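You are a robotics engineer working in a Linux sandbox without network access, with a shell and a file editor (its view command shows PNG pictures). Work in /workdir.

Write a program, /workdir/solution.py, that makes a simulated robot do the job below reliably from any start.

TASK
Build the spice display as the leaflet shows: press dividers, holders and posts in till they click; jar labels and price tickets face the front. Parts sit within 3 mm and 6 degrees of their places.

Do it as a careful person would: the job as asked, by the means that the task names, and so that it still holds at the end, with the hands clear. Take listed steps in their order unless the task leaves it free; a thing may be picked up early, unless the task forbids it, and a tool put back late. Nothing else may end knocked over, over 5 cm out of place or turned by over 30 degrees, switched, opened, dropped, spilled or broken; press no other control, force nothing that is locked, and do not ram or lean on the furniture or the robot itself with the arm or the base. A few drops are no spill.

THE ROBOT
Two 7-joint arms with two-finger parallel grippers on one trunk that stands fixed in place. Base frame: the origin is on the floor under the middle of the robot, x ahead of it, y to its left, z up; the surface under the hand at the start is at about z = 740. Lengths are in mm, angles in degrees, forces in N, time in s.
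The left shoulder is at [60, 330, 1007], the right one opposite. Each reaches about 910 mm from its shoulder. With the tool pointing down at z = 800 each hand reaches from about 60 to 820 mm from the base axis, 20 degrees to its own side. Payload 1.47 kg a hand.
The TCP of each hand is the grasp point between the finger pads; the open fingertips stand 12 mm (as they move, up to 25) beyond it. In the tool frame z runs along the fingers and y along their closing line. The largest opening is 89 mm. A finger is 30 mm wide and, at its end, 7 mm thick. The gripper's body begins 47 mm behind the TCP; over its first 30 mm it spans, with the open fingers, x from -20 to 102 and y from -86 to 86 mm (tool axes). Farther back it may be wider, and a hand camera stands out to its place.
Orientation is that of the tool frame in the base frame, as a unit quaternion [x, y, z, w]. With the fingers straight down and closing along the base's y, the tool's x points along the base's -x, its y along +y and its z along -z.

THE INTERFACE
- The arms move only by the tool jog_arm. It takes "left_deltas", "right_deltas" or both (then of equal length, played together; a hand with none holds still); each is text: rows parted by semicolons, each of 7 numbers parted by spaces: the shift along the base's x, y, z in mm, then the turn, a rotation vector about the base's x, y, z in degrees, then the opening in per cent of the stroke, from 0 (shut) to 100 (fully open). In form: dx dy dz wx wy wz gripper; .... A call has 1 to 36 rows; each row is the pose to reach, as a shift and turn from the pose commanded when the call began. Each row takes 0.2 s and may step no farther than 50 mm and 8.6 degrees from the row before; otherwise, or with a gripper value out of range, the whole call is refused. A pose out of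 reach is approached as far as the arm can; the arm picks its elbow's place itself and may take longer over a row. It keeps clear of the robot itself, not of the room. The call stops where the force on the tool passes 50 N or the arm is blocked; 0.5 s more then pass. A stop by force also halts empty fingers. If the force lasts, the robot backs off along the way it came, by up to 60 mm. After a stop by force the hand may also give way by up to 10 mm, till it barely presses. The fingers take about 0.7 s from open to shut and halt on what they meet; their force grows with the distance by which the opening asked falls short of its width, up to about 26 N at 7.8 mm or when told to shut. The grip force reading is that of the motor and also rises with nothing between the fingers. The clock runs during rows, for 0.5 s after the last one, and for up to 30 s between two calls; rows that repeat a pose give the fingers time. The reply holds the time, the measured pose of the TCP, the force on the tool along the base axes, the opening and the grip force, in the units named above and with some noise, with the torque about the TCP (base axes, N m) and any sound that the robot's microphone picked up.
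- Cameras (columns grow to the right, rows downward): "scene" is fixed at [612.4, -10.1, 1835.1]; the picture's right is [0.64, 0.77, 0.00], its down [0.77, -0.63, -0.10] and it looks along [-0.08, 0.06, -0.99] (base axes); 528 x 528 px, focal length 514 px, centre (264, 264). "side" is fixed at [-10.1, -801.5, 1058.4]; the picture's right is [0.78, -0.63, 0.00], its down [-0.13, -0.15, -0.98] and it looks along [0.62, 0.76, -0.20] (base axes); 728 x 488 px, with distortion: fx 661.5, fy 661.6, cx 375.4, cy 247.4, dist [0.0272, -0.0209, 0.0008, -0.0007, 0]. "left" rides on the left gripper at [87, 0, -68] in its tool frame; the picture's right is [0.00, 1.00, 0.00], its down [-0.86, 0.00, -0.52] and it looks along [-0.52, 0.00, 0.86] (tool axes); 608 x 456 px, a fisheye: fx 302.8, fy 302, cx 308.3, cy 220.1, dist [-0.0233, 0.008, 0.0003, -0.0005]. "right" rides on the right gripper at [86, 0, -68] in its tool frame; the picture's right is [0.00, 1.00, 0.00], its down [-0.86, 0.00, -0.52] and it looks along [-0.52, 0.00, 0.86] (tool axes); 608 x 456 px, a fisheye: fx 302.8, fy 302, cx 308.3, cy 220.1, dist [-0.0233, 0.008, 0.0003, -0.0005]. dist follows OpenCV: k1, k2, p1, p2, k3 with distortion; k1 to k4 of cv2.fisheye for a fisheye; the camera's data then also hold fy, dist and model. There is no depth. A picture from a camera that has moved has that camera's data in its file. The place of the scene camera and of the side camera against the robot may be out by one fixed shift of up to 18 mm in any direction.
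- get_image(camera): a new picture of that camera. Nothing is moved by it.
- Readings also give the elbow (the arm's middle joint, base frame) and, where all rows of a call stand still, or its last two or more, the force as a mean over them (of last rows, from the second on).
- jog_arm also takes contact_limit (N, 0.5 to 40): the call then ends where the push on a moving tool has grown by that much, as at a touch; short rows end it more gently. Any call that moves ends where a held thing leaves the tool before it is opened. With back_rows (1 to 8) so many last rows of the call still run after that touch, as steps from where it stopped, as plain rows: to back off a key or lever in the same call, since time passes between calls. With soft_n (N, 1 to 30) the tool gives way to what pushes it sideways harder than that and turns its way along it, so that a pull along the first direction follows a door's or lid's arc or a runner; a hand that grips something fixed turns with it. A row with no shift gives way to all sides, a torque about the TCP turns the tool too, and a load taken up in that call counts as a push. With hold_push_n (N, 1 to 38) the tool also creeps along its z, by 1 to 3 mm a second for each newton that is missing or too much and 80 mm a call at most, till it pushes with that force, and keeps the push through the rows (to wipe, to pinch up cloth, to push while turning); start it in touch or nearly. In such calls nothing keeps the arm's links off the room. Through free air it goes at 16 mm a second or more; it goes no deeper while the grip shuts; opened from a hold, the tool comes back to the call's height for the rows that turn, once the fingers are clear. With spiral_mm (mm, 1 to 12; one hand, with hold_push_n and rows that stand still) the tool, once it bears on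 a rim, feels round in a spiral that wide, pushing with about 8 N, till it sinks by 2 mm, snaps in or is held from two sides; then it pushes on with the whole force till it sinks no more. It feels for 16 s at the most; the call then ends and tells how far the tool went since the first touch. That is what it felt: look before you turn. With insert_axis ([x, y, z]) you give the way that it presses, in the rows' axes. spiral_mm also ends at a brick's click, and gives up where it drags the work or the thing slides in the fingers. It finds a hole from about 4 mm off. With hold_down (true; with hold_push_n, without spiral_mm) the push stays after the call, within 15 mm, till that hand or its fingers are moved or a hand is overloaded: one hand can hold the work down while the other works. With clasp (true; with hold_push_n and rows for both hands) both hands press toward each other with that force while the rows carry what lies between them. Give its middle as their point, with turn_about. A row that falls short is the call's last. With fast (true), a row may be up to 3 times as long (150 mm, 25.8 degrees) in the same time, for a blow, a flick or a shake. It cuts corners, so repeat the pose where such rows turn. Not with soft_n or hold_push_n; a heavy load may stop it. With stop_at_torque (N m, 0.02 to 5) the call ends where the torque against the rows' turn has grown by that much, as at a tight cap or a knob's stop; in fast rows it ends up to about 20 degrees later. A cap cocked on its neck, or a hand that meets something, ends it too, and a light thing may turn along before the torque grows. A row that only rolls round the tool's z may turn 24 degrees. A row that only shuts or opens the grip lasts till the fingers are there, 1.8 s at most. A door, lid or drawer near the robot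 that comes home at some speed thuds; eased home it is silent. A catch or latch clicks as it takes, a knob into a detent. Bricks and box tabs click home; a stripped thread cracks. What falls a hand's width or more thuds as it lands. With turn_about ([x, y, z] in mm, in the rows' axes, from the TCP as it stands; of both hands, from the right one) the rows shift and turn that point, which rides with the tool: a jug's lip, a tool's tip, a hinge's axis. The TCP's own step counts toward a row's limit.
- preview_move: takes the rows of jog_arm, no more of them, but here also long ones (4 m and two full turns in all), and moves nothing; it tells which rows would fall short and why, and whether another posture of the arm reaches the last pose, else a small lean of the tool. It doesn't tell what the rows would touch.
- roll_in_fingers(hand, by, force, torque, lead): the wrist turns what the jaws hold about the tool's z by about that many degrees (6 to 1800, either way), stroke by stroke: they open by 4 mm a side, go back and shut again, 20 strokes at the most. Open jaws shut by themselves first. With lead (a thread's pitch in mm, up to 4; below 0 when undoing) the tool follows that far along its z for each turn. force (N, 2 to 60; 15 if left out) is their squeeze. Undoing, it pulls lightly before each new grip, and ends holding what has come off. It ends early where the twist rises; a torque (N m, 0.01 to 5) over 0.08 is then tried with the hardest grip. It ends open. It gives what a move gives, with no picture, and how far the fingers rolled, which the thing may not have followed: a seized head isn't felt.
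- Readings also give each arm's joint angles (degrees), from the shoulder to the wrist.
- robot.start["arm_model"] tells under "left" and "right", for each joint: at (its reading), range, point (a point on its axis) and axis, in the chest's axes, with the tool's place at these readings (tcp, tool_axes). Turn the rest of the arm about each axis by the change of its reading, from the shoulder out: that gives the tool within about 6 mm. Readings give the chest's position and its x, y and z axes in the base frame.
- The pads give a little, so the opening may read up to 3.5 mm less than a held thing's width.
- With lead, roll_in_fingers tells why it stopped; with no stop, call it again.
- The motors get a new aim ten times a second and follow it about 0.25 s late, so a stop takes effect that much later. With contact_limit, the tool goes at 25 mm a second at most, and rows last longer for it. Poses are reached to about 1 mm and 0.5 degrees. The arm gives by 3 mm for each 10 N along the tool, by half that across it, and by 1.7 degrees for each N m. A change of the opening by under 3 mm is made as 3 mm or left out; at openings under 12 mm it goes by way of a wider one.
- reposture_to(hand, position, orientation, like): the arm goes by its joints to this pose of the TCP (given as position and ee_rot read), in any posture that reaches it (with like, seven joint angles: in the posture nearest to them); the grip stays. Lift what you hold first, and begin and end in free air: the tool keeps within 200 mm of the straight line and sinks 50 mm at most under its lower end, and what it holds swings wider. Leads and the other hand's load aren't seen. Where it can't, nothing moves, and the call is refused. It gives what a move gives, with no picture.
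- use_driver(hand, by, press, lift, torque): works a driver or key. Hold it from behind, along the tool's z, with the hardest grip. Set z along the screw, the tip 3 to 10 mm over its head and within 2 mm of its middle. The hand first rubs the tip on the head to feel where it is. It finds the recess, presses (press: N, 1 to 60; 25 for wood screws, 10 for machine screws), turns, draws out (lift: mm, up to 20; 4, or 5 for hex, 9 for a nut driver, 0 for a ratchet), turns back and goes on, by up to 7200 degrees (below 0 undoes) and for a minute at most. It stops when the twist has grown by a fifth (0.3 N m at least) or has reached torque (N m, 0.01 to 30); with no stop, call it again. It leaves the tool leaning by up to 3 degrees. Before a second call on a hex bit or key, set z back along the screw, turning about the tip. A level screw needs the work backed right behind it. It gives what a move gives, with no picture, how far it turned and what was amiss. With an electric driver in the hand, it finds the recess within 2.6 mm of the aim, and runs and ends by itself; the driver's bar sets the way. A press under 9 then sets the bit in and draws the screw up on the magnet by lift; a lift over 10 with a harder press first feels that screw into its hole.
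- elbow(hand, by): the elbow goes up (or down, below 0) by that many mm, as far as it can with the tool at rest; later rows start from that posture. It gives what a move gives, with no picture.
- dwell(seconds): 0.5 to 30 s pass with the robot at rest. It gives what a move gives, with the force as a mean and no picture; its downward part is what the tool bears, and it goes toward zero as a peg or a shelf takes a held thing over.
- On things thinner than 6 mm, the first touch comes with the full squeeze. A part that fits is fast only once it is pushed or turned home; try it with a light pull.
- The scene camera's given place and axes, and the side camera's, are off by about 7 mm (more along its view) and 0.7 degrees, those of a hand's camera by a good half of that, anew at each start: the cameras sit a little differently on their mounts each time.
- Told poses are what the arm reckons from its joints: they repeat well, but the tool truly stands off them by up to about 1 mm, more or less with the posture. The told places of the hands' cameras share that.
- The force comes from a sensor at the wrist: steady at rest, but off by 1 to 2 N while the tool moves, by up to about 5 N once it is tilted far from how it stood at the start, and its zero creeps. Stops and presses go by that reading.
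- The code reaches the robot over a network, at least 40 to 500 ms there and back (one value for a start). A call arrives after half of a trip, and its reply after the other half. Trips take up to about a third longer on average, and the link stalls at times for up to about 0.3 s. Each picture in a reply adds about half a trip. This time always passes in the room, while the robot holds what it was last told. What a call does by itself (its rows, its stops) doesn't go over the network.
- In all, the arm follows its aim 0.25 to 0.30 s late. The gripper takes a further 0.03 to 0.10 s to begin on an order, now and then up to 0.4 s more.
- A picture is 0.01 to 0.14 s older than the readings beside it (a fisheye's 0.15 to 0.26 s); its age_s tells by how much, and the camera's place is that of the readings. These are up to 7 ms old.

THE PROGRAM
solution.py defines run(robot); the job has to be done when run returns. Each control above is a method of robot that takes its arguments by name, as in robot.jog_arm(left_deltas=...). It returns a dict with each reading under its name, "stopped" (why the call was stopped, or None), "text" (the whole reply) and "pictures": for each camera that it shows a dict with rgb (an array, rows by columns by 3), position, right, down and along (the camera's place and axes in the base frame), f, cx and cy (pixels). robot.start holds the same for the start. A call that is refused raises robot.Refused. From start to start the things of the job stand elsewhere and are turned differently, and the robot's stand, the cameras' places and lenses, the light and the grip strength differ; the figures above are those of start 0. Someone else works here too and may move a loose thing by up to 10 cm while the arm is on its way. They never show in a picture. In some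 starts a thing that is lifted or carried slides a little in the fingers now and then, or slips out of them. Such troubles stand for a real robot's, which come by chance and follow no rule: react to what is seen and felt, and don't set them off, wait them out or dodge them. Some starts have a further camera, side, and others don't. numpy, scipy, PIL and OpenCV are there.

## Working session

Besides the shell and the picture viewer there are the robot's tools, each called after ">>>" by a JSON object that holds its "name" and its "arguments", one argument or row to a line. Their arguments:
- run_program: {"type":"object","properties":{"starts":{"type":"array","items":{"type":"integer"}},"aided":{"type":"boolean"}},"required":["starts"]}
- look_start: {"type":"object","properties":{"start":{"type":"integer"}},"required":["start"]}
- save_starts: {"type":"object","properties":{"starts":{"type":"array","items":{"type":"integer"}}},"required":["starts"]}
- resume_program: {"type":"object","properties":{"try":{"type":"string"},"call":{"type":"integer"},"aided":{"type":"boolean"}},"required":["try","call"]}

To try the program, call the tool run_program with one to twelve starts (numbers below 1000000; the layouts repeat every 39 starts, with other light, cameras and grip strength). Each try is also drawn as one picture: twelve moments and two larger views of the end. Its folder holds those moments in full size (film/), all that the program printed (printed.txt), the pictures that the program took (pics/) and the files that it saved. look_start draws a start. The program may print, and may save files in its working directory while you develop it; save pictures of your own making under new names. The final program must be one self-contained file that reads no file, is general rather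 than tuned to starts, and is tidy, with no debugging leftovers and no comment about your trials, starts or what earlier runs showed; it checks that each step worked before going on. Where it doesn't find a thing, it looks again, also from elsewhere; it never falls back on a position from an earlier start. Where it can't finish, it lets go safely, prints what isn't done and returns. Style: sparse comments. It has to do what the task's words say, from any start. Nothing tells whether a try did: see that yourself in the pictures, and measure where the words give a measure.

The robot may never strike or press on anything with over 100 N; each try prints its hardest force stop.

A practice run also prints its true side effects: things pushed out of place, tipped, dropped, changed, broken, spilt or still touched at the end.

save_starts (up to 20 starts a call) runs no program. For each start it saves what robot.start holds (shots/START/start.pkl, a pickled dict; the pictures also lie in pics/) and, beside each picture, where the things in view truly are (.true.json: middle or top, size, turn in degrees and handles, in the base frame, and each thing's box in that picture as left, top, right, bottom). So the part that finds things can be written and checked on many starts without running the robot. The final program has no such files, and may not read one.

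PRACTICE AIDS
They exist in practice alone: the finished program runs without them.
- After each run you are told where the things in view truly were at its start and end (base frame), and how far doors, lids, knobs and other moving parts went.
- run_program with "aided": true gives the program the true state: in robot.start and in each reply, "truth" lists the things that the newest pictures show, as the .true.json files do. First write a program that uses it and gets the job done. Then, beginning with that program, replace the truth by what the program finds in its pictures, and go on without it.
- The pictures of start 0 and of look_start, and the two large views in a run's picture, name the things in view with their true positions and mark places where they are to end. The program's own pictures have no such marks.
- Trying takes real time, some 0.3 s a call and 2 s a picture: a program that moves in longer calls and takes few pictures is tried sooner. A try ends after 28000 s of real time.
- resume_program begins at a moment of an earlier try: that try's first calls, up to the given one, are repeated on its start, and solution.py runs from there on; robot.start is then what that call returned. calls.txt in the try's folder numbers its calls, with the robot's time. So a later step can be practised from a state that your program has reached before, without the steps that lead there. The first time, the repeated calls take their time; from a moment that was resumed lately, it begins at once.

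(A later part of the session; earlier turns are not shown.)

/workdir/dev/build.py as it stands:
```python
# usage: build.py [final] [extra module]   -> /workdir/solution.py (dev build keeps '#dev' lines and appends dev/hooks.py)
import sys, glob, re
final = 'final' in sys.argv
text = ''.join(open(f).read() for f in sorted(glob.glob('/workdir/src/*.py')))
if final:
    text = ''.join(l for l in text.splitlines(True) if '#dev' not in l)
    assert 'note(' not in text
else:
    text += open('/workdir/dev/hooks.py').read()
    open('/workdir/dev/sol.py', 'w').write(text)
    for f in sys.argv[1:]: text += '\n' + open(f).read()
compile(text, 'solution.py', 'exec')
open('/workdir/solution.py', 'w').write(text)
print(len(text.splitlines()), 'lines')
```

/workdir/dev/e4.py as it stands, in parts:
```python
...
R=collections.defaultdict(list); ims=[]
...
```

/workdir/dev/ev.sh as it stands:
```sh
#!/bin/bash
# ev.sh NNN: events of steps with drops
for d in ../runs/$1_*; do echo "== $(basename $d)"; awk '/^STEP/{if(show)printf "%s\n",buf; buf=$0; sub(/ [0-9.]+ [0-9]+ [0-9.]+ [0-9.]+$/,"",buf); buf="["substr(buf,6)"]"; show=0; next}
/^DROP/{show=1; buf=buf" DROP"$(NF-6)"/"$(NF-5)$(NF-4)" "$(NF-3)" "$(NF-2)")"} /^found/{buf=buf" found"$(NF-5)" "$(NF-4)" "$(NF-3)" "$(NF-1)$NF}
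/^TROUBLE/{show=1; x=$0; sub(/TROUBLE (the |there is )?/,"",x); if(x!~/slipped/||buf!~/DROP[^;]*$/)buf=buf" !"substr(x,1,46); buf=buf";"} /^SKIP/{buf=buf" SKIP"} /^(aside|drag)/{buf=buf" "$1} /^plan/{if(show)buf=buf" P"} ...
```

>>> {"name": "resume_program", "arguments": {
  "try": "031_start108",
  "call": 315,
  "aided": true
}}

```text
start 108: the program ran to its end; ended at 1168 s after 280 calls; force stops 0; side effects: spice yellow is still touched; picture: runs/033_start108/film.png
truly, at the start (base frame, mm): header sign middle [614.0, -290.0, 779.0], turned -90.0 degrees; red price ticket middle [445.0, 227.0, 770.0], turned -88.0 degrees; chilli flake jar middle [641.0, 315.0, 794.0], turned -74.0 degrees; chilli flake jar middle [538.0, 391.0, 794.0], turned -110.0 degrees; yellow price ticket middle [438.0, 387.0, 770.0], turned -88.0 degrees; five spice jar middle [645.0, 235.0, 794.0], turned -80.0 degrees; five spice jar middle [541.0, 311.0, 794.0], turned -63.0 degrees; green price ticket middle [441.0, 307.0, 770.0], turned -88.0 degrees; green pepper jar middle [649.0, 402.0, 794.0], turned 173.0 degrees; green pepper jar middle [545.0, 231.0, 794.0], turned -105.0 degrees; lane divider middle [468.0, -212.0, 768.0], turned -90.0 degrees; lane divider middle [468.0, -264.0, 768.0], turned -90.0 degrees; lane divider middle [468.0, -316.0, 768.0], turned -90.0 degrees; lane divider middle [468.0, -368.0, 768.0], turned -90.0 degrees; ticket holder middle [563.0, -208.0, 758.0], turned -90.0 degrees; ticket holder middle [588.0, -434.0, 746.0], turned -3.0 degrees
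truly, at the end (base frame, mm): header sign middle [614.0, -290.0, 779.0], turned -90.0 degrees; red price ticket middle [498.0, 68.0, 780.0], turned -90.0 degrees; chilli flake jar middle [641.0, 315.0, 794.0], turned -74.0 degrees; chilli flake jar middle [538.0, 391.0, 794.0], turned -110.0 degrees; yellow price ticket middle [499.0, 10.0, 780.0], turned -90.0 degrees; five spice jar middle [645.0, 235.0, 794.0], turned -80.0 degrees; five spice jar middle [590.0, 10.0, 800.0], turned -92.0 degrees; green price ticket middle [499.0, -48.0, 780.0], turned -90.0 degrees; green pepper jar middle [649.0, 402.0, 794.0], turned 173.0 degrees; green pepper jar middle [545.0, 231.0, 794.0], turned -105.0 degrees; lane divider middle [560.0, 97.0, 774.0], turned -90.0 degrees; lane divider middle [560.0, 39.0, 774.0], turned -90.0 degrees; lane divider middle [560.0, -19.0, 774.0], turned -90.0 degrees; lane divider middle [560.0, -77.0, 774.0], turned -90.0 degrees; ticket holder middle [498.0, 68.0, 764.0], turned -90.0 degrees; ticket holder middle [498.0, -48.0, 764.0], turned 90.0 degrees
0 D [590.  11. 800.] [0. 0. 0.] 0 [ 0.  -0.1 -0.3]
1 E [589.  11. 800.] [0. 0. 0.] 0 [ 0.1 -0.1 -0.4]
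2 D [590.  11. 800.] [0. 0. 0.] 0 [ 0.3 -0.4  1.7]
3 E [590.  11. 800.] [0. 0. 0.] 0 [ 0.4 -0.4 -0.6]
4 D [589.  11. 800.] [ 0. -1.  0.] 0 [-0.1 -0.6  1.7]
5 E [589.  11. 800.] [ 3. -1.  0.] 0 [ 0.  -0.4 -0.8]
6 D [589.  11. 800.] [1. 0. 0.] 0 [ 0.2 -0.1  0.3]
7 E [589.  11. 800.] [ 0. -1.  0.] 0 [ 0.  -0.2 -1. ]
8 D [590.  11. 800.] [0. 0. 0.] 0 [ 0.7 -0.5  1.7]
9 E [590.  10. 800.] [0. 0. 0.] 0 [ 0.3 -0.4  0.3]
10 D [590.  11. 800.] [0. 0. 0.] 0 [0.5 0.  1.6]
11 E [589.  11. 800.] [0. 0. 0.] 0 [ 0.  -0.2 -0.9]
12 D [590.  11. 800.] [0. 0. 0.] 0 [-0.1 -0.2  2. ]
13 E [590.  10. 800.] [0. 0. 0.] 0 [ 0.3 -0.3 -0.4]
14 D [590.  11. 800.] [0. 0. 0.] 0 [ 0.3 -0.3  1.9]
15 E [589.  11. 800.] [0. 0. 0.] 0 [ 0.3 -0.2  0.7]
16 D [589.  11. 800.] [1. 0. 0.] 0 [-0.4 -0.1  1.9]
17 E [590.  11. 800.] [-1.  0.  0.] 0 [ 0.3 -0.3  0. ]
18 D [591.  10. 800.] [0. 0. 0.] 0 [0.  0.  2.1]
19 E [590.  11. 800.] [0. 0. 0.] 0 [ 0.4 -0.2  0.1]
{'D': [(0, 0), (0, 0), (0, -1), (1, 0), (0, 0), (0, 0), (0, 0), (0, 0), (1, 0), (0, 0)], 'E': [(0, 0), (0, 0), (3, -1), (0, -1), (0, 0), (0, 0), (0, 0), (0, 0), (-1, 0), (0, 0)]}
```

```bash
cd /workdir; cd runs; for s in 105 113; do awk '/STEP holder 1/{s=1} /STEP red ticket/{s=0} s' 031_start$s/log.txt | grep -E -B1 -A0 "^(seat|align|STEP)" | grep -vE "^(fit|--)" | cut -c1-200; done | head -70
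```

```text
STEP holder 1 423.6 152 63.74 893.94
align 0 (448.8 218.6 776.4 y-0.2 t0.4) 0.86 0.37 True [38, 39]
  #166 t464 jog r (448.6 218.6 794.0 y-90 t0) F[ 0.  -0.2  2.9] g9.2 q[35, 57, 33, 68, -30, 64, -21] 30 row 18 (right hand): touch 
seat holder False (448.8 218.7 763.7 y-0.1 t0.3) (448.4 217.9 757.4 y-0.1 t0.0)
align 0 (448.6 217.3 775.7 y-0.1 t0.2) 1.06 0.19 True [40, 41]
  #172 t476 jog r (448.2 218.6 787.1 y-90 t0) F[-0.2 -0.7  1.1] g8.8 q[35, 57, 32, 68, -30, 63, -21] 30 3 [0, 0, -1] row 3 (right hand): it sank and bears again, or is held from two sides the right to
seat holder True (448.5 218.8 757.1 y-0.1 t0.2) (448.4 217.9 757.4 y-0.2 t0.0)
  #175 t483 jog r (448.9 218.3 826.8 y-90 t0) F[0.3 0.  0.1] g24.8 q[35, 54, 33, 67, -28, 67, -22]   
STEP holder 2 483.0 175 72.99 1012.89
align 0 (448.3 159.7 776.0 y-0.0 t0.3) 0.67 0.36 True [43, 44]
  #188 t516 jog r (448.4 160.7 793.5 y-90 t0) F[-0.4 -0.7  2. ] g8.8 q[26, 47, 34, 86, -29, 56, -22] 30 row 16 (right hand): touch 
seat holder False (448.7 160.6 763.2 y-0.0 t0.3) (448.3 160.1 757.4 y-0.2 t0.0)
align 0 (448.4 160.3 775.8 y-0.5 t0.3) 0.78 0.42 True [45, 46]
  #194 t530 jog r (448.4 160.7 786.8 y-90 t0) F[-0.7 -0.7  1.4] g8.8 q[27, 48, 33, 86, -29, 56, -22] 30 3 [0, 0, -1] row 3 (right hand): it sank and bears again, or is held from two sides the right to
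seat holder True (448.6 160.5 756.5 y0.0 t0.1) (448.3 160.4 757.4 y-0.2 t0.0)
  #197 t537 jog r (448.7 160.7 826.4 y-90 t0) F[ 0.  -0.1  0.4] g24.8 q[26, 44, 34, 85, -27, 60, -23]   
STEP holder 3 536.6 197 78.42 1097.38
align 0 (448.4 102.6 776.2 y-0.2 t0.4) 0.6 0.44 True [48, 49]
  #210 t567 jog r (448.8 103.3 799.1 y-90 t0) F[-0.6 -0.6  2.9] g9.2 q[18, 39, 35, 99, -28, 51, -24] 30 row 16 (right hand): touch 
seat holder False (449.3 102.8 763.5 y-0.2 t0.4) (448.6 102.1 757.4 y-0.1 t0.0)
align 0 (448.3 101.4 775.9 y-0.3 t0.5) 1.18 0.52 True [50, 51]
  #216 t584 jog r (448.2 103.1 792.7 y-90 t1) F[0.2 0.2 0.3] g9.2 q[19, 39, 34, 100, -28, 49, -24] 30 3 [0, 0, -1] row 3 (right hand): it sank and bears again, or is held from two sides the right tool
seat holder True (448.9 102.7 757.2 y0.1 t0.6) (448.8 102.1 757.4 y-0.0 t0.0)
STEP holder 1 407.4 155 61.44 880.3
align 0 (548.9 168.8 775.8 y-0.4 t0.3) 1.07 0.29 True [39, 40]
  #169 t445 jog r (548.2 168.3 793.5 y-90 t0) F[-0.7 -0.9  2. ] g9.4 q[35, 61, 21, 55, -21, 67, -36] 30 row 18 (right hand): touch 
seat holder False (548.5 168.4 763.4 y-0.1 t0.3) (548.4 168.0 757.3 y-0.4 t0.0)
align 0 (548.2 167.7 776.0 y-0.3 t0.3) 0.42 0.34 True [41, 42]
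  #175 t460 jog r (548.0 166.8 786.8 y-90 t0) F[ 0.5  0.1 -0.3] g8.6 q[34, 61, 21, 57, -20, 65, -36] 30 3 [0, 0, -1] row 3 (right hand): it sank and bears again, or is held from two sides the right to
seat holder True (548.2 167.2 756.9 y0.0 t0.3) (548.4 167.9 757.3 y-0.4 t0.0)
  #178 t466 jog r (548.0 166.4 825.9 y-90 t0) F[ 0.  -0.1 -0.2] g24.8 q[35, 58, 22, 55, -19, 70, -37]   
STEP holder 2 465.8 178 66.58 1002.91
align 0 (548.0 110.4 776.4 y-0.5 t0.2) 0.91 0.38 True [44, 45]
  #191 t495 jog r (548.2 110.1 793.5 y-90 t0) F[-0.2 -0.4  2.2] g9.4 q[28, 50, 21, 75, -19, 58, -38] 30 row 18 (right hand): touch 
seat holder False (548.2 110.6 763.7 y-0.2 t0.2) (548.2 109.6 757.3 y-0.2 t0.0)
align 0 (548.4 108.9 776.0 y-0.1 t0.1) 0.49 0.13 True [46, 47]
  #199 t519 jog r (548.2 109.3 786.8 y-90 t0) F[-0.1 -0.3  0.4] g8.6 q[28, 51, 21, 75, -19, 58, -38] 30 3 [0, 0, -1] row 3 (right hand): it sank and bears again, or is held from two sides the right to
seat holder True (548.2 109.8 756.9 y0.0 t0.3) (548.3 109.2 757.3 y-0.1 t0.0)
  #202 t525 jog r (548.3 110.2 826.4 y-90 t0) F[-0.1 -0.3 -0.2] g24.8 q[28, 48, 22, 74, -18, 62, -39]   
STEP holder 3 525.2 202 71.39 1101.49
align 0 (548.4 51.0 776.3 y-0.4 t0.4) 0.55 0.46 True [49, 50]
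  #217 t565 jog r (548.3 52.6 793.5 y-90 t0) F[-0.8 -0.8  1.4] g8.6 q[22, 42, 21, 88, -18, 52, -41] 30 row 16 (right hand): touch 
seat holder False (548.5 52.4 763.7 y-0.1 t0.2) (548.4 51.5 757.3 y-0.1 t0.0)
align 0 (549.0 51.6 775.5 y-0.3 t0.2) 0.97 0.29 True [51, 52]
  #223 t579 jog r (547.0 51.0 786.9 y-90 t2) F[-0.3 -0.5  1.2] g8.6 q[22, 41, 21, 92, -19, 48, -40] 30 3 [0, 0, -1] row 3 (right hand): it sank and bears again, or is held from two sides the right too
seat holder True (548.2 51.3 757.4 y0.0 t2.0) (548.6 51.6 757.3 y-0.1 t0.0)
```

```bash
cd /workdir/dev; cat x_cfg.py x_drop.py; sed -n 1,200p hooks.py
```

```text
SEED, STEP_LIMIT, RUN_LIMIT = 11, 450, 2400
DROPS = lambda kind, R: int(R.random() < {'divider': .1, 'post': .2, 'holder': .55, 'ticket': .45, 'jar': .25, 'sign': .8}[kind])
KEEP = lambda s: True


# ---- forced drops, for practice only
import re as _re
_START = int(_re.search(r'start(\d+)', os.getcwd()).group(1)) if 'start' in os.getcwd() else 0
_R = np.random.default_rng(_START + SEED)
DEV.update(drops=0, carry=False)
_follow, _travel, _steps, _install2 = Arm.follow, Arm.travel, Job.steps, Job.install


def _dropping(self, poses):
    if self.held and DEV['drops'] > 0 and DEV['carry'] and self.held is DEV['step'].part and (DEV['carry'] == 'align' or _R.random() < .25):
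        DEV['drops'] -= 1
        u = _R.random(); n = len(poses) if u < .35 else int(_R.integers(0, 4)) if u < .6 else int(_R.integers(0, len(poses) + 1))
        _follow(self, poses[:n])
        part, self.held = self.held, None
        log('DROP', part, n, len(poses), ps(part.pose))
        self.set_gap(self.width + 14, 3)
        self.held = part
        DEV['until'] = DEV['t'] + STEP_LIMIT
        raise Slipped(self)
    return _follow(self, poses)


def _travelling(self, goal):
    import sys
    name = sys._getframe(1).f_code.co_name
    DEV['carry'] = self.held and name in ('align', 'hand_over') and name
    try:
        return _travel(self, goal)
    finally:
        DEV['carry'] = False


def _install3(self, step):
    DEV['step'] = step
    DEV['drops'] = DROPS(step.kind, _R)
    return _install2(self, step)


Arm.follow, Arm.travel, Job.install = _dropping, _travelling, _install3
Job.steps = lambda self: [s for s in _steps(self) if KEEP(s)]


# ---------------------------------------------------------------- development hooks
import os, pickle, time, copy
DEV = dict(n=0, calls=0, truth=None, t=0, on=os.path.basename(os.getcwd()) != 'workdir', rig=None, wall=time.time())
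np.set_printoptions(suppress=True, linewidth=200)


def log(*a):
    if DEV['on']:
        with open('log.txt', 'a') as f:
            print(*a, file=f)
    elif DEV.get('echo'):
        print(*a)


def ps(T):
    if T is None: return 'None'
    return '(%.1f %.1f %.1f y%.1f t%.1f)' % (*T[:3, 3], yaw_of(T), angle(T[:3, 2], Z))


def pt(T):
    return '(%.1f %.1f %.1f y%.0f t%.0f)' % (*T[:3, 3], np.degrees(np.arctan2(-T[0, 1], T[1, 1])), angle(T[:3, 2], -Z))


def freeze(things):
    return [(t.kind, t.colour, None if t.pose is None else t.pose.copy(), t.placed) for t in things]


class Skip(Exception):
    pass


STEP_LIMIT, RUN_LIMIT = 450, 2300


def note(what, *a):
    if what == 'STEP':
        DEV['until'] = DEV['t'] + STEP_LIMIT
        if DEV['t'] > RUN_LIMIT and DEV['on']: raise Trouble('dev time limit')
    if what == 'call':
        rig, control, arguments, reply = a
        DEV['calls'] += 1; DEV['t'] = reply['t']; DEV['rig'] = rig
        side = arguments.get('hand') or ('left' if 'left_deltas' in arguments else 'right' if 'right_deltas' in arguments else None)
        extra = [l for l in reply['text'].split('\n') if l and not l.startswith(('left_', 'right_', 'chest', 't:', 'left joints', 'right joints', 'stopped'))]
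        opts = {k: v for k, v in arguments.items() if 'deltas' not in k and k not in ('hand', 'position', 'orientation', 'like')}
        for arm in rig.arms:
            if arm.side == side or side is None and arm.held:
                log('  #%d t%.0f %s %s %s F%s g%.1f q%s' % (DEV['calls'], reply['t'], control[:3], arm.side[0], pt(arm.pose), arm.force.round(1), arm.gap,
                    np.degrees(arm.q).round().astype(int).tolist()), ' '.join(map(str, opts.values())), (reply['stopped'] or '').split('; the comm')[0].replace('the force on the tool changed by as much as was asked', 'touch').replace('stopped in ', ''), ' '.join(extra))
        if DEV['on'] and DEV['t'] > DEV.get('until', 1e9):
            for arm in rig.arms: arm.aim = arm.pose
            DEV['until'] = 1e9; raise Skip('dev step limit')
    elif what == 'look':
        arm, view = a
        view.id = DEV['n']; DEV['n'] += 1; DEV['calls'] += 1
        if not DEV['on']: return
        rig = arm.rig if isinstance(arm, Arm) else arm
        name = arm.side if isinstance(arm, Arm) else 'scene'
        d = {k: v for k, v in view.__dict__.items() if k not in ('blockers', 'rgb')}
        d.update(jpg=cv2.imencode('.png', view.rgb)[1], name=name, things=freeze(rig.things), truth=DEV['truth'], table=rig.table,
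                 arms=[(x.pose, x.q, x.gap, x.held and rig.things.index(x.held)) for x in rig.arms])
        pickle.dump(d, open('v%03d.pkl' % view.id, 'wb'))
        log('  #%d view %d %s eye %s' % (DEV['calls'], view.id, name, view.eye.round()))
    else:
        if what == 'best' and DEV['on']: pickle.dump((a[0].hints, a[0].last), open('h%03d.pkl' % a[3][-1], 'wb'))
        log(what, *[ps(x) if isinstance(x, np.ndarray) and x.shape == (4, 4) else np.round(x, 2) if isinstance(x, (np.ndarray, float)) else str(x) for x in a])


def _picture(self, camera):
    reply = self.robot.get_image(camera=camera)
    DEV['truth'] = reply.get('truth')
    return reply['pictures'][camera]


Rig.picture = _picture

_install = Job.install


def _dev_install(self, step):
    try:
        _install(self, step)
    except (Skip, Trouble) as trouble:
        if 'dev time' in str(trouble) or not DEV['on']: raise
        DEV['until'] = 1e9
        print('Not done:', step.name, trouble); log('SKIP', step.name, trouble)
        self.recover(trouble)
        step.done, step.kind = (lambda: True), 'divider'


Job.install = _dev_install
```

```bash
cd /workdir; cat > dev/x_cfg.py <<'E'

SEED, STEP_LIMIT, RUN_LIMIT = 23, 600, 2700
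DROPS = lambda kind, R: int(R.random() < {'divider': .22, 'post': .35, 'holder': .33, 'ticket': .33, 'jar': .27, 'sign': .5}[kind])
KEEP = lambda s: True
E
python3 dev/build.py dev/x_cfg.py dev/x_drop.py; df -h /workdir | tail -1; du -sh runs
```

```text
2453 lines
/dev/vda        252G   12G   70G  15% /
9.9G	runs
```

>>> {"name": "run_program", "arguments": {
  "starts": [201,204,207,210,213,216,219,222,225],
  "aided": true
}}

```text
start 201: the program ran to its end; ended at 1898 s after 662 calls; force stops 0; side effects: none; picture: runs/034_start201/film.png
truly, at the start (base frame, mm): header sign middle [614.0, -140.0, 779.0], turned -90.0 degrees; red price ticket middle [448.0, 380.0, 770.0], turned -90.0 degrees; chilli flake jar middle [648.0, 460.0, 794.0], turned -76.0 degrees; chilli flake jar middle [548.0, 540.0, 794.0], turned -112.0 degrees; yellow price ticket middle [448.0, 540.0, 770.0], turned -90.0 degrees; five spice jar middle [648.0, 380.0, 794.0], turned -82.0 degrees; five spice jar middle [548.0, 460.0, 794.0], turned -65.0 degrees; green price ticket middle [448.0, 460.0, 770.0], turned -90.0 degrees; green pepper jar middle [648.0, 540.0, 794.0], turned -100.0 degrees; green pepper jar middle [548.0, 380.0, 794.0], turned -107.0 degrees; lane divider middle [468.0, -62.0, 768.0], turned -90.0 degrees; lane divider middle [468.0, -114.0, 768.0], turned -90.0 degrees; lane divider middle [468.0, -166.0, 768.0], turned -90.0 degrees; lane divider middle [468.0, -218.0, 768.0], turned -90.0 degrees; ticket holder middle [563.0, -58.0, 758.0], turned -90.0 degrees; ticket holder middle [563.0, -140.0, 758.0], turned -90.0 degrees
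truly, at the end (base frame, mm): header sign middle [637.0, 160.0, 901.0], turned -90.0 degrees; red price ticket middle [498.0, 218.0, 780.0], turned -90.0 degrees; chilli flake jar middle [589.0, 218.0, 800.0], turned -90.0 degrees; chilli flake jar middle [537.0, 218.0, 800.0], turned -90.0 degrees; yellow price ticket middle [498.0, 160.0, 780.0], turned -90.0 degrees; five spice jar middle [537.0, 160.0, 800.0], turned -90.0 degrees; five spice jar middle [589.0, 160.0, 800.0], turned -91.0 degrees; green price ticket middle [498.0, 102.0, 780.0], turned -90.0 degrees; green pepper jar middle [589.0, 102.0, 800.0], turned -90.0 degrees; green pepper jar middle [537.0, 101.0, 800.0], turned -91.0 degrees; lane divider middle [560.0, 247.0, 774.0], turned -90.0 degrees; lane divider middle [560.0, 189.0, 774.0], turned -90.0 degrees; lane divider middle [560.0, 131.0, 776.0], turned -89.0 degrees; lane divider middle [560.0, 73.0, 774.0], turned -90.0 degrees; ticket holder middle [498.0, 218.0, 764.0], turned -90.0 degrees; ticket holder middle [498.0, 160.0, 764.0], turned -90.0 degrees
The display is built.

start 204: the program ran to its end; ended at 1660 s after 633 calls; force stops 0; side effects: none; picture: runs/034_start204/film.png
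truly, at the start (base frame, mm): header sign middle [664.0, -140.0, 779.0], turned -90.0 degrees; red price ticket middle [498.0, 380.0, 770.0], turned -90.0 degrees; chilli flake jar middle [698.0, 460.0, 794.0], turned -76.0 degrees; chilli flake jar middle [598.0, 540.0, 794.0], turned -112.0 degrees; yellow price ticket middle [498.0, 540.0, 770.0], turned -90.0 degrees; five spice jar middle [717.0, 383.0, 794.0], turned 91.0 degrees; five spice jar middle [598.0, 460.0, 794.0], turned -65.0 degrees; green price ticket middle [498.0, 460.0, 770.0], turned -90.0 degrees; green pepper jar middle [698.0, 540.0, 794.0], turned -100.0 degrees; green pepper jar middle [598.0, 380.0, 794.0], turned -107.0 degrees; lane divider middle [518.0, -62.0, 768.0], turned -90.0 degrees; lane divider middle [518.0, -114.0, 768.0], turned -90.0 degrees; lane divider middle [518.0, -166.0, 768.0], turned -90.0 degrees; lane divider middle [518.0, -218.0, 768.0], turned -90.0 degrees; ticket holder middle [613.0, -58.0, 758.0], turned -90.0 degrees; ticket holder middle [613.0, -140.0, 758.0], turned -90.0 degrees
truly, at the end (base frame, mm): header sign middle [687.0, 160.0, 901.0], turned -90.0 degrees; red price ticket middle [549.0, 218.0, 780.0], turned -90.0 degrees; chilli flake jar middle [639.0, 217.0, 800.0], turned -91.0 degrees; chilli flake jar middle [587.0, 218.0, 800.0], turned -90.0 degrees; yellow price ticket middle [549.0, 159.0, 780.0], turned -91.0 degrees; five spice jar middle [587.0, 160.0, 800.0], turned -90.0 degrees; five spice jar middle [640.0, 160.0, 800.0], turned -90.0 degrees; green price ticket middle [549.0, 102.0, 780.0], turned -90.0 degrees; green pepper jar middle [588.0, 101.0, 800.0], turned -90.0 degrees; green pepper jar middle [640.0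, 102.0, 800.0], turned -91.0 degrees; lane divider middle [610.0, 247.0, 774.0], turned -90.0 degrees; lane divider middle [610.0, 189.0, 774.0], turned -91.0 degrees; lane divider middle [610.0, 131.0, 774.0], turned -90.0 degrees; lane divider middle [610.0, 73.0, 774.0], turned -90.0 degrees; ticket holder middle [548.0, 218.0, 764.0], turned -90.0 degrees; ticket holder middle [548.0, 160.0, 764.0], turned -90.0 degrees
The display is built.

start 207: the program ran to its end; ended at 1456 s after 586 calls; force stops 0; side effects: none; picture: runs/034_start207/film.png
truly, at the start (base frame, mm): header sign middle [614.0, -340.0, 779.0], turned -90.0 degrees; red price ticket middle [448.0, 180.0, 770.0], turned -90.0 degrees; chilli flake jar middle [648.0, 260.0, 794.0], turned -76.0 degrees; chilli flake jar middle [548.0, 340.0, 794.0], turned -112.0 degrees; yellow price ticket middle [448.0, 340.0, 770.0], turned -90.0 degrees; five spice jar middle [648.0, 180.0, 794.0], turned -82.0 degrees; five spice jar middle [548.0, 260.0, 794.0], turned -65.0 degrees; green price ticket middle [448.0, 260.0, 770.0], turned -90.0 degrees; green pepper jar middle [648.0, 340.0, 794.0], turned -100.0 degrees; green pepper jar middle [548.0, 180.0, 794.0], turned -107.0 degrees; lane divider middle [468.0, -262.0, 768.0], turned -90.0 degrees; lane divider middle [468.0, -314.0, 768.0], turned -90.0 degrees; lane divider middle [468.0, -366.0, 768.0], turned -90.0 degrees; lane divider middle [468.0, -418.0, 768.0], turned -90.0 degrees; ticket holder middle [563.0, -258.0, 758.0], turned -90.0 degrees; ticket holder middle [563.0, -340.0, 758.0], turned -90.0 degrees
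truly, at the end (base frame, mm): header sign middle [636.0, -40.0, 901.0], turned -90.0 degrees; red price ticket middle [499.0, 19.0, 780.0], turned -90.0 degrees; chilli flake jar middle [590.0, 18.0, 800.0], turned -90.0 degrees; chilli flake jar middle [538.0, 18.0, 800.0], turned -91.0 degrees; yellow price ticket middle [498.0, -40.0, 780.0], turned -90.0 degrees; five spice jar middle [537.0, -40.0, 800.0], turned -91.0 degrees; five spice jar middle [590.0, -40.0, 800.0], turned -91.0 degrees; green price ticket middle [498.0, -98.0, 780.0], turned -90.0 degrees; green pepper jar middle [537.0, -98.0, 800.0], turned -91.0 degrees; green pepper jar middle [590.0, -97.0, 800.0], turned -90.0 degrees; lane divider middle [560.0, 47.0, 774.0], turned -90.0 degrees; lane divider middle [560.0, -11.0, 774.0], turned -90.0 degrees; lane divider middle [560.0, -69.0, 774.0], turned -90.0 degrees; lane divider middle [560.0, -127.0, 774.0], turned -90.0 degrees; ticket holder middle [498.0, -39.0, 764.0], turned -90.0 degrees; ticket holder middle [498.0, 19.0, 764.0], turned -90.0 degrees
The display is built.

start 210: the program ran to its end; ended at 1711 s after 685 calls; force stops 0; side effects: none; picture: runs/034_start210/film.png
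truly, at the start (base frame, mm): header sign middle [664.0, -240.0, 779.0], turned -90.0 degrees; red price ticket middle [498.0, 280.0, 770.0], turned -90.0 degrees; chilli flake jar middle [698.0, 360.0, 794.0], turned -76.0 degrees; chilli flake jar middle [598.0, 440.0, 794.0], turned -112.0 degrees; yellow price ticket middle [498.0, 440.0, 770.0], turned -90.0 degrees; five spice jar middle [698.0, 280.0, 794.0], turned -82.0 degrees; five spice jar middle [598.0, 360.0, 794.0], turned -65.0 degrees; green price ticket middle [498.0, 360.0, 770.0], turned -90.0 degrees; green pepper jar middle [698.0, 440.0, 794.0], turned -100.0 degrees; green pepper jar middle [598.0, 280.0, 794.0], turned -107.0 degrees; lane divider middle [518.0, -162.0, 768.0], turned -90.0 degrees; lane divider middle [518.0, -214.0, 768.0], turned -90.0 degrees; lane divider middle [518.0, -266.0, 768.0], turned -90.0 degrees; lane divider middle [518.0, -318.0, 768.0], turned -90.0 degrees; ticket holder middle [613.0, -158.0, 758.0], turned -90.0 degrees; ticket holder middle [613.0, -240.0, 758.0], turned -90.0 degrees
truly, at the end (base frame, mm): header sign middle [687.0, 61.0, 901.0], turned -90.0 degrees; red price ticket middle [549.0, 119.0, 780.0], turned -90.0 degrees; chilli flake jar middle [639.0, 119.0, 800.0], turned -91.0 degrees; chilli flake jar middle [587.0, 119.0, 800.0], turned -92.0 degrees; yellow price ticket middle [549.0, 60.0, 780.0], turned -90.0 degrees; five spice jar middle [587.0, 61.0, 800.0], turned -89.0 degrees; five spice jar middle [640.0, 61.0, 800.0], turned -90.0 degrees; green price ticket middle [549.0, 3.0, 780.0], turned -90.0 degrees; green pepper jar middle [587.0, 3.0, 800.0], turned -90.0 degrees; green pepper jar middle [640.0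, 3.0, 800.0], turned -90.0 degrees; lane divider middle [610.0, 147.0, 774.0], turned -90.0 degrees; lane divider middle [610.0, 89.0, 774.0], turned -90.0 degrees; lane divider middle [610.0, 31.0, 774.0], turned -90.0 degrees; lane divider middle [610.0, -27.0, 774.0], turned -90.0 degrees; ticket holder middle [548.0, 61.0, 764.0], turned -90.0 degrees; ticket holder middle [548.0, 119.0, 764.0], turned -90.0 degrees
The display is built.

start 213: the program ran to its end; ended at 2167 s after 804 calls; force stops 0; side effects: none; picture: runs/034_start213/film.png
truly, at the start (base frame, mm): header sign middle [597.0, -354.0, 779.0], turned -87.0 degrees; red price ticket middle [448.0, 180.0, 770.0], turned -90.0 degrees; chilli flake jar middle [648.0, 260.0, 794.0], turned -76.0 degrees; chilli flake jar middle [548.0, 340.0, 794.0], turned -112.0 degrees; yellow price ticket middle [448.0, 340.0, 770.0], turned -90.0 degrees; five spice jar middle [648.0, 180.0, 794.0], turned -82.0 degrees; five spice jar middle [548.0, 260.0, 794.0], turned -65.0 degrees; green price ticket middle [448.0, 260.0, 770.0], turned -90.0 degrees; green pepper jar middle [648.0, 340.0, 794.0], turned -100.0 degrees; green pepper jar middle [548.0, 180.0, 794.0], turned -107.0 degrees; lane divider middle [468.0, -262.0, 768.0], turned -90.0 degrees; lane divider middle [468.0, -314.0, 768.0], turned -90.0 degrees; lane divider middle [468.0, -366.0, 768.0], turned -90.0 degrees; lane divider middle [468.0, -418.0, 768.0], turned -90.0 degrees; ticket holder middle [563.0, -258.0, 758.0], turned -90.0 degrees; ticket holder middle [563.0, -340.0, 758.0], turned -90.0 degrees
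truly, at the end (base frame, mm): header sign middle [636.0, -39.0, 901.0], turned -90.0 degrees; red price ticket middle [500.0, 19.0, 780.0], turned -90.0 degrees; chilli flake jar middle [537.0, 18.0, 800.0], turned -91.0 degrees; chilli flake jar middle [589.0, 19.0, 800.0], turned -90.0 degrees; yellow price ticket middle [498.0, -39.0, 780.0], turned -91.0 degrees; five spice jar middle [538.0, -38.0, 800.0], turned -91.0 degrees; five spice jar middle [589.0, -39.0, 800.0], turned -91.0 degrees; green price ticket middle [498.0, -99.0, 781.0], turned -90.0 degrees; green pepper jar middle [537.0, -97.0, 800.0], turned -90.0 degrees; green pepper jar middle [589.0, -97.0, 800.0], turned -91.0 degrees; lane divider middle [560.0, 48.0, 774.0], turned -90.0 degrees; lane divider middle [560.0, -10.0, 774.0], turned -90.0 degrees; lane divider middle [560.0, -68.0, 774.0], turned -90.0 degrees; lane divider middle [559.0, -126.0, 774.0], turned -90.0 degrees; ticket holder middle [499.0, 20.0, 765.0], turned -90.0 degrees; ticket holder middle [498.0, -38.0, 764.0], turned -90.0 degrees
The display is built.

start 216: the program ran to its end; ended at 1818 s after 697 calls; force stops 0; side effects: none; picture: runs/034_start216/film.png
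truly, at the start (base frame, mm): header sign middle [692.0, -354.0, 749.0], turned 23.0 degrees; red price ticket middle [448.0, 330.0, 770.0], turned -90.0 degrees; chilli flake jar middle [648.0, 410.0, 794.0], turned -76.0 degrees; chilli flake jar middle [548.0, 490.0, 794.0], turned -112.0 degrees; yellow price ticket middle [448.0, 490.0, 770.0], turned -90.0 degrees; five spice jar middle [648.0, 330.0, 794.0], turned -82.0 degrees; five spice jar middle [548.0, 410.0, 794.0], turned -65.0 degrees; green price ticket middle [448.0, 410.0, 770.0], turned -90.0 degrees; green pepper jar middle [657.0, 484.0, 794.0], turned -69.0 degrees; green pepper jar middle [548.0, 330.0, 794.0], turned -107.0 degrees; lane divider middle [468.0, -112.0, 768.0], turned -90.0 degrees; lane divider middle [468.0, -164.0, 768.0], turned -90.0 degrees; lane divider middle [468.0, -216.0, 768.0], turned -90.0 degrees; lane divider middle [468.0, -268.0, 768.0], turned -90.0 degrees; ticket holder middle [563.0, -108.0, 758.0], turned -90.0 degrees; ticket holder middle [563.0, -190.0, 758.0], turned -90.0 degrees
truly, at the end (base frame, mm): header sign middle [637.0, 111.0, 901.0], turned 90.0 degrees; red price ticket middle [498.0, 168.0, 780.0], turned -90.0 degrees; chilli flake jar middle [589.0, 168.0, 800.0], turned -90.0 degrees; chilli flake jar middle [537.0, 168.0, 800.0], turned -91.0 degrees; yellow price ticket middle [499.0, 110.0, 780.0], turned -90.0 degrees; five spice jar middle [537.0, 110.0, 800.0], turned -90.0 degrees; five spice jar middle [590.0, 110.0, 800.0], turned -91.0 degrees; green price ticket middle [499.0, 52.0, 780.0], turned -90.0 degrees; green pepper jar middle [590.0, 53.0, 800.0], turned -89.0 degrees; green pepper jar middle [537.0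, 52.0, 800.0], turned -90.0 degrees; lane divider middle [560.0, 197.0, 774.0], turned -90.0 degrees; lane divider middle [560.0, 139.0, 774.0], turned -90.0 degrees; lane divider middle [560.0, 81.0, 774.0], turned -90.0 degrees; lane divider middle [560.0, 23.0, 774.0], turned -90.0 degrees; ticket holder middle [498.0, 168.0, 764.0], turned -90.0 degrees; ticket holder middle [498.0, 110.0, 764.0], turned -90.0 degrees
The display is built.

start 219: the program ran to its end; ended at 1594 s after 622 calls; force stops 0; side effects: none; picture: runs/034_start219/film.png
truly, at the start (base frame, mm): header sign middle [614.0, -290.0, 779.0], turned -90.0 degrees; red price ticket middle [448.0, 230.0, 770.0], turned -90.0 degrees; chilli flake jar middle [648.0, 310.0, 794.0], turned -76.0 degrees; chilli flake jar middle [548.0, 390.0, 794.0], turned -112.0 degrees; yellow price ticket middle [448.0, 390.0, 770.0], turned -90.0 degrees; five spice jar middle [648.0, 230.0, 794.0], turned -82.0 degrees; five spice jar middle [548.0, 310.0, 794.0], turned -65.0 degrees; green price ticket middle [448.0, 310.0, 770.0], turned -90.0 degrees; green pepper jar middle [661.0, 403.0, 794.0], turned -78.0 degrees; green pepper jar middle [548.0, 230.0, 794.0], turned -107.0 degrees; lane divider middle [468.0, -212.0, 768.0], turned -90.0 degrees; lane divider middle [468.0, -264.0, 768.0], turned -90.0 degrees; lane divider middle [468.0, -316.0, 768.0], turned -90.0 degrees; lane divider middle [468.0, -368.0, 768.0], turned -90.0 degrees; ticket holder middle [563.0, -208.0, 758.0], turned -90.0 degrees; ticket holder middle [563.0, -290.0, 758.0], turned -90.0 degrees
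truly, at the end (base frame, mm): header sign middle [635.0, 10.0, 901.0], turned -90.0 degrees; red price ticket middle [500.0, 69.0, 780.0], turned -90.0 degrees; chilli flake jar middle [589.0, 68.0, 800.0], turned -90.0 degrees; chilli flake jar middle [538.0, 69.0, 800.0], turned -89.0 degrees; yellow price ticket middle [499.0, 11.0, 780.0], turned -90.0 degrees; five spice jar middle [537.0, 12.0, 800.0], turned -91.0 degrees; five spice jar middle [589.0, 11.0, 800.0], turned -91.0 degrees; green price ticket middle [498.0, -47.0, 780.0], turned -90.0 degrees; green pepper jar middle [589.0, -46.0, 800.0], turned -90.0 degrees; green pepper jar middle [537.0, -47.0, 800.0], turned -89.0 degrees; lane divider middle [560.0, 98.0, 774.0], turned -90.0 degrees; lane divider middle [560.0, 40.0, 774.0], turned -90.0 degrees; lane divider middle [560.0, -18.0, 774.0], turned -90.0 degrees; lane divider middle [559.0, -76.0, 774.0], turned -90.0 degrees; ticket holder middle [498.0, 12.0, 764.0], turned -90.0 degrees; ticket holder middle [498.0, 69.0, 765.0], turned -90.0 degrees
The display is built.

start 222: the program ran to its end; ended at 1844 s after 646 calls; force stops 0; side effects: none; picture: runs/034_start222/film.png
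truly, at the start (base frame, mm): header sign middle [573.0, -183.0, 779.0], turned 100.0 degrees; red price ticket middle [398.0, 380.0, 770.0], turned -90.0 degrees; chilli flake jar middle [598.0, 460.0, 794.0], turned -76.0 degrees; chilli flake jar middle [498.0, 540.0, 794.0], turned -112.0 degrees; yellow price ticket middle [398.0, 540.0, 770.0], turned -90.0 degrees; five spice jar middle [598.0, 380.0, 794.0], turned -82.0 degrees; five spice jar middle [498.0, 460.0, 794.0], turned -65.0 degrees; green price ticket middle [398.0, 460.0, 770.0], turned -90.0 degrees; green pepper jar middle [598.0, 540.0, 794.0], turned -100.0 degrees; green pepper jar middle [498.0, 380.0, 794.0], turned -107.0 degrees; lane divider middle [418.0, -62.0, 768.0], turned -90.0 degrees; lane divider middle [418.0, -114.0, 768.0], turned -90.0 degrees; lane divider middle [418.0, -166.0, 768.0], turned -90.0 degrees; lane divider middle [418.0, -218.0, 768.0], turned -90.0 degrees; ticket holder middle [513.0, -58.0, 758.0], turned -90.0 degrees; ticket holder middle [513.0, -140.0, 758.0], turned -90.0 degrees
truly, at the end (base frame, mm): header sign middle [586.0, 160.0, 901.0], turned 90.0 degrees; red price ticket middle [449.0, 218.0, 780.0], turned -90.0 degrees; chilli flake jar middle [539.0, 218.0, 800.0], turned -91.0 degrees; chilli flake jar middle [488.0, 218.0, 800.0], turned -90.0 degrees; yellow price ticket middle [449.0, 160.0, 780.0], turned -90.0 degrees; five spice jar middle [488.0, 160.0, 800.0], turned -90.0 degrees; five spice jar middle [540.0, 160.0, 800.0], turned -90.0 degrees; green price ticket middle [449.0, 103.0, 780.0], turned -90.0 degrees; green pepper jar middle [540.0, 102.0, 800.0], turned -90.0 degrees; green pepper jar middle [488.0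, 102.0, 800.0], turned -91.0 degrees; lane divider middle [510.0, 247.0, 774.0], turned -90.0 degrees; lane divider middle [510.0, 189.0, 774.0], turned -90.0 degrees; lane divider middle [510.0, 131.0, 774.0], turned -90.0 degrees; lane divider middle [510.0, 73.0, 774.0], turned -90.0 degrees; ticket holder middle [448.0, 219.0, 764.0], turned 90.0 degrees; ticket holder middle [448.0, 102.0, 764.0], turned -90.0 degrees
The display is built.

start 225: the program ran to its end; ended at 1550 s after 615 calls; force stops 0; side effects: none; picture: runs/034_start225/film.png
truly, at the start (base frame, mm): header sign middle [614.0, -290.0, 779.0], turned -90.0 degrees; red price ticket middle [445.0, 227.0, 770.0], turned -88.0 degrees; chilli flake jar middle [641.0, 315.0, 794.0], turned -74.0 degrees; chilli flake jar middle [538.0, 391.0, 794.0], turned -110.0 degrees; yellow price ticket middle [438.0, 387.0, 770.0], turned -88.0 degrees; five spice jar middle [645.0, 235.0, 794.0], turned -80.0 degrees; five spice jar middle [541.0, 311.0, 794.0], turned -63.0 degrees; green price ticket middle [441.0, 307.0, 770.0], turned -88.0 degrees; green pepper jar middle [649.0, 402.0, 794.0], turned 173.0 degrees; green pepper jar middle [545.0, 231.0, 794.0], turned -105.0 degrees; lane divider middle [468.0, -212.0, 768.0], turned -90.0 degrees; lane divider middle [468.0, -264.0, 768.0], turned -90.0 degrees; lane divider middle [468.0, -316.0, 768.0], turned -90.0 degrees; lane divider middle [468.0, -368.0, 768.0], turned -90.0 degrees; ticket holder middle [563.0, -208.0, 758.0], turned -90.0 degrees; ticket holder middle [588.0, -434.0, 746.0], turned -3.0 degrees
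truly, at the end (base frame, mm): header sign middle [637.0, 11.0, 901.0], turned -90.0 degrees; red price ticket middle [499.0, 68.0, 780.0], turned -90.0 degrees; chilli flake jar middle [589.0, 68.0, 800.0], turned -91.0 degrees; chilli flake jar middle [537.0, 68.0, 800.0], turned -90.0 degrees; yellow price ticket middle [499.0, 11.0, 780.0], turned -90.0 degrees; five spice jar middle [537.0, 10.0, 800.0], turned -90.0 degrees; five spice jar middle [590.0, 10.0, 800.0], turned -91.0 degrees; green price ticket middle [499.0, -47.0, 780.0], turned -90.0 degrees; green pepper jar middle [538.0, -48.0, 800.0], turned -90.0 degrees; green pepper jar middle [589.0, -48.0, 800.0], turned -90.0 degrees; lane divider middle [560.0, 97.0, 774.0], turned -90.0 degrees; lane divider middle [560.0, 39.0, 774.0], turned -90.0 degrees; lane divider middle [560.0, -19.0, 774.0], turned -90.0 degrees; lane divider middle [560.0, -77.0, 774.0], turned -90.0 degrees; ticket holder middle [498.0, 69.0, 764.0], turned -90.0 degrees; ticket holder middle [498.0, -47.0, 764.0], turned -90.0 degrees
The display is built.
```

```bash
cd /workdir/dev; bash ev.sh 034 | cut -c1-330 | head -80
```

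```text
== 034_start201
[divider 3] !divider slipped out of the fingers; found(482.7 -109.4 756.2 t90.0)1.01 P miss miss
[divider 4] DROP3/20(468.4 -217.3 791.2); found(468.5 -217.8 751.5 t0.3)1.11 P OK
[post 1] DROP15/23(638.0 227.9 828.2); found(637.3 228.0 767.3 t0.1)1.0 P OK
[post 2] DROP22/22(635.9 80.5 778.0); found(636.0 80.5 758.6 t0.1)1.13 P OK
[holder 1] DROP8/25(560.5 -45.9 840.5); found(560.3 -46.0 759.2 t0.0)1.11 P OK
[holder 3] aside DROP8/29(587.3 -247.1 785.3); found(579.5 -246.7 757.6 t90.0)1.23 P OK
[front yellow jar] DROP3/26(647.6 380.0 800.1); found(647.8 379.9 751.6 t0.1)1.26 P OK
[front red jar] DROP28/28(537.4 217.8 808.4); found(537.6 218.0 757.7 t0.1)1.1 P OK
== 034_start204
[divider 3] DROP1/20(518.4 -166.6 769.9); found(518.5 -166.2 751.3 t0.1)1.07 P OK
[post 1] DROP19/22(687.1 239.5 795.2); found(686.5 240.4 758.7 t0.2)1.08 P OK
[post 2] DROP21/21(685.7 80.6 778.1); found(686.6 80.2 758.7 t0.1)1.07 P OK
[red ticket] DROP1/18(497.8 380.5 771.9); found(498.5 380.5 751.7 t0.0)1.15 P OK
[back green jar] OK !green jar is off its place; P OK
[front yellow jar] !fingers did not close on the yellow jar (72.5 ; found(679.9 419.0 751.6 t0.0)1.18 P OK
[front red jar] OK !red jar is off its place; P OK
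[sign] DROP24/24(686.6 160.7 901.9); found(688.6 160.0 872.5 t3.1)1.0 P OK
== 034_start207
[divider 1] DROP0/21(467.5 -262.5 765.7); found(467.5 -262.3 752.1 t0.1)1.11 P OK
[holder 3] DROP34/37(463.0 -7.2 832.2); found(401.3 28.1 745.3 t90.0)1.26 P found(418.9 -53.7 745.3 t90.0)1.18 P miss OK
[back red jar] DROP29/29(589.5 18.7 807.9); found(589.4 18.1 757.4 t0.1)1.18 P OK
[front red jar] DROP5/28(548.5 340.1 835.3); found(548.3 340.3 751.5 t0.1)1.19 P OK
[sign] DROP24/24(636.3 -39.9 901.5); found(636.1 -40.6 872.8 t0.5)1.09 P OK
== 034_start210
[divider 1] DROP3/21(517.2 -161.2 790.0); found(518.4 -161.9 750.8 t0.6)1.05 P OK
[divider 3] DROP2/20(517.5 -265.7 780.2); found(517.8 -264.7 743.3 t0.9)1.02 P !divider slipped out of the fingers; found(597.8 4.0 761.2 t92.7)1.04 P OK
[divider 4] DROP2/20(517.4 -317.2 779.8); found(518.0 -317.1 751.3 t0.1)1.05 P OK
[back green jar] DROP0/27(597.2 280.9 765.2); found(597.4 280.6 751.2 t0.0)1.21 P found(631.2 348.4 751.1 t0.1)1.24 P OK
[front yellow jar] DROP0/26(696.9 280.2 764.9); found(697.3 280.5 751.0 t0.1)1.23 P OK
[front red jar] !red jar slipped out of the fingers; found(594.7 438.5 751.0 t0.1)1.25 P OK
[front green jar] DROP1/31(696.7 439.9 770.7); found(696.7 440.2 751.1 t0.1)1.26 P OK
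[sign] DROP0/24(665.0 -239.4 765.0); found(663.4 -239.1 750.9 t0.1)1.24 P OK
== 034_start213
[holder 1] aside DROP3/25(562.3 -257.9 803.1); found(563.3 -257.9 751.7 t0.6)1.17 P OK
[holder 3] DROP26/26(498.4 -97.8 776.0); found(505.1 -103.7 768.4 t56.8)1.0 drag found(434.9 -74.5 760.4 t166.5)1.05 P OK
[red ticket] DROP18/18(499.4 18.9 790.0); found(500.6 18.8 760.2 t3.9)0.97 P OK
[yellow ticket] DROP0/23(448.4 340.7 765.6); found(450.0 340.9 751.6 t2.8)1.02 P OK
[green ticket] DROP14/23(483.8 10.9 815.5); found(483.3 11.0 740.2 t90.0)1.19 P miss OK
[back yellow jar] DROP2/27(547.5 260.4 782.7); found(547.6 260.0 751.4 t0.0)1.12 P OK
[front green jar] OK !green jar is off its place; P OK
[sign] DROP2/25(438.7 -338.9 782.9); found(438.2 -339.1 751.4 t0.1)1.21 P OK
== 034_start216
[divider 1] DROP21/21(560.6 197.3 777.5); found(560.7 196.9 760.5 t0.0)1.19 P OK
[post 1] DROP3/35(666.1 -250.0 833.2); found(666.4 -249.7 762.2 t0.1)0.93 P OK
[holder 3] DROP26/26(499.4 52.2 777.4); found(436.6 52.7 746.4 t90.0)1.29 P OK
[yellow ticket] !yellow ticket slipped out of the fingers; found(448.7 489.6 753.1 t3.2)1.09 P DROP23/23(498.5 110.1 791.3); found(500.5 110.7 762.8 t3.0)0.92 P OK
[back red jar] !red jar slipped out of the fingers; found(646.0 410.2 752.7 t0.1)1.22 P OK
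[back green jar] DROP33/33(589.8 52.2 809.2); found(590.0 51.8 758.6 t0.1)1.18 P OK
[sign] DROP0/25(494.8 -18.5 919.1); found(508.7 -100.5 766.6 t103.5)1.12 P !sign slipped out of the fingers; found(480.1 -80.1 759.0 t97.6)1.24 P OK
== 034_start219
[divider 1] DROP7/21(478.2 -177.0 796.2); found(478.3 -176.7 759.2 t0.0)1.12 P OK
[divider 2] DROP8/20(490.5 -187.9 795.4); found(490.4 -187.7 759.1 t0.0)1.14 P OK
[holder 3] DROP4/25(465.2 -9.3 836.0); found(427.6 -51.8 745.3 t90.0)1.25 P OK
[red ticket] DROP16/18(498.9 68.4 796.2); found(501.3 69.7 760.7 t4.5)1.01 P OK
[yellow ticket] DROP23/23(497.3 11.4 790.1); found(498.2 11.1 761.9 t0.8)0.99 P OK
[front green jar] !green jar has turned in the fingers; aside P found(441.5 -232.9 751.5 t0.1)1.25 P OK
== 034_start222
[divider 3] DROP20/20(510.6 130.7 777.1); found(511.1 131.1 759.5 t0.1)1.15 P OK
[holder 1] DROP25/25(449.2 217.6 777.5); found(397.1 217.5 745.9 t90.0)1.26 P OK
[holder 2] DROP27/27(448.7 158.3 776.9); found(449.6 160.8 763.9 t90.0)1.2 found(541.6 410.3 752.2 t0.1)1.25 drag found(406.9 157.4 745.9 t90.0)1.26 P OK
[holder 3] DROP8/24(510.2 -129.3 841.4); found(510.2 -129.4 759.6 t0.0)1.16 P miss OK
[back yellow jar] DROP4/27(497.6 459.7 818.6); found(498.6 459.8 752.2 t0.0)1.22 P OK
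[back red jar] DROP29/29(538.8 218.0 809.0); found(539.3 217.8 758.1 t0.1)1.17 P OK
== 034_start225
[divider 3] DROP17/20(559.5 -19.0 791.1); found(559.9 -19.4 758.9 t0.2)1.16 P OK
[holder 3] DROP3/25(464.0 -8.3 835.4); found(411.6 48.7 745.6 t90.0)1.23 P OK
[red ticket] DROP0/18(445.3 226.5 765.5); found(445.4 226.1 752.5 t3.4)1.21 P OK
[back yellow jar] DROP27/27(589.0 10.0 809.1); found(589.3 9.3 757.7 t0.1)1.19 P OK
[back green jar] !green jar slipped out of the fingers; found(539.0 228.2 751.9 t0.1)1.17 P OK
```

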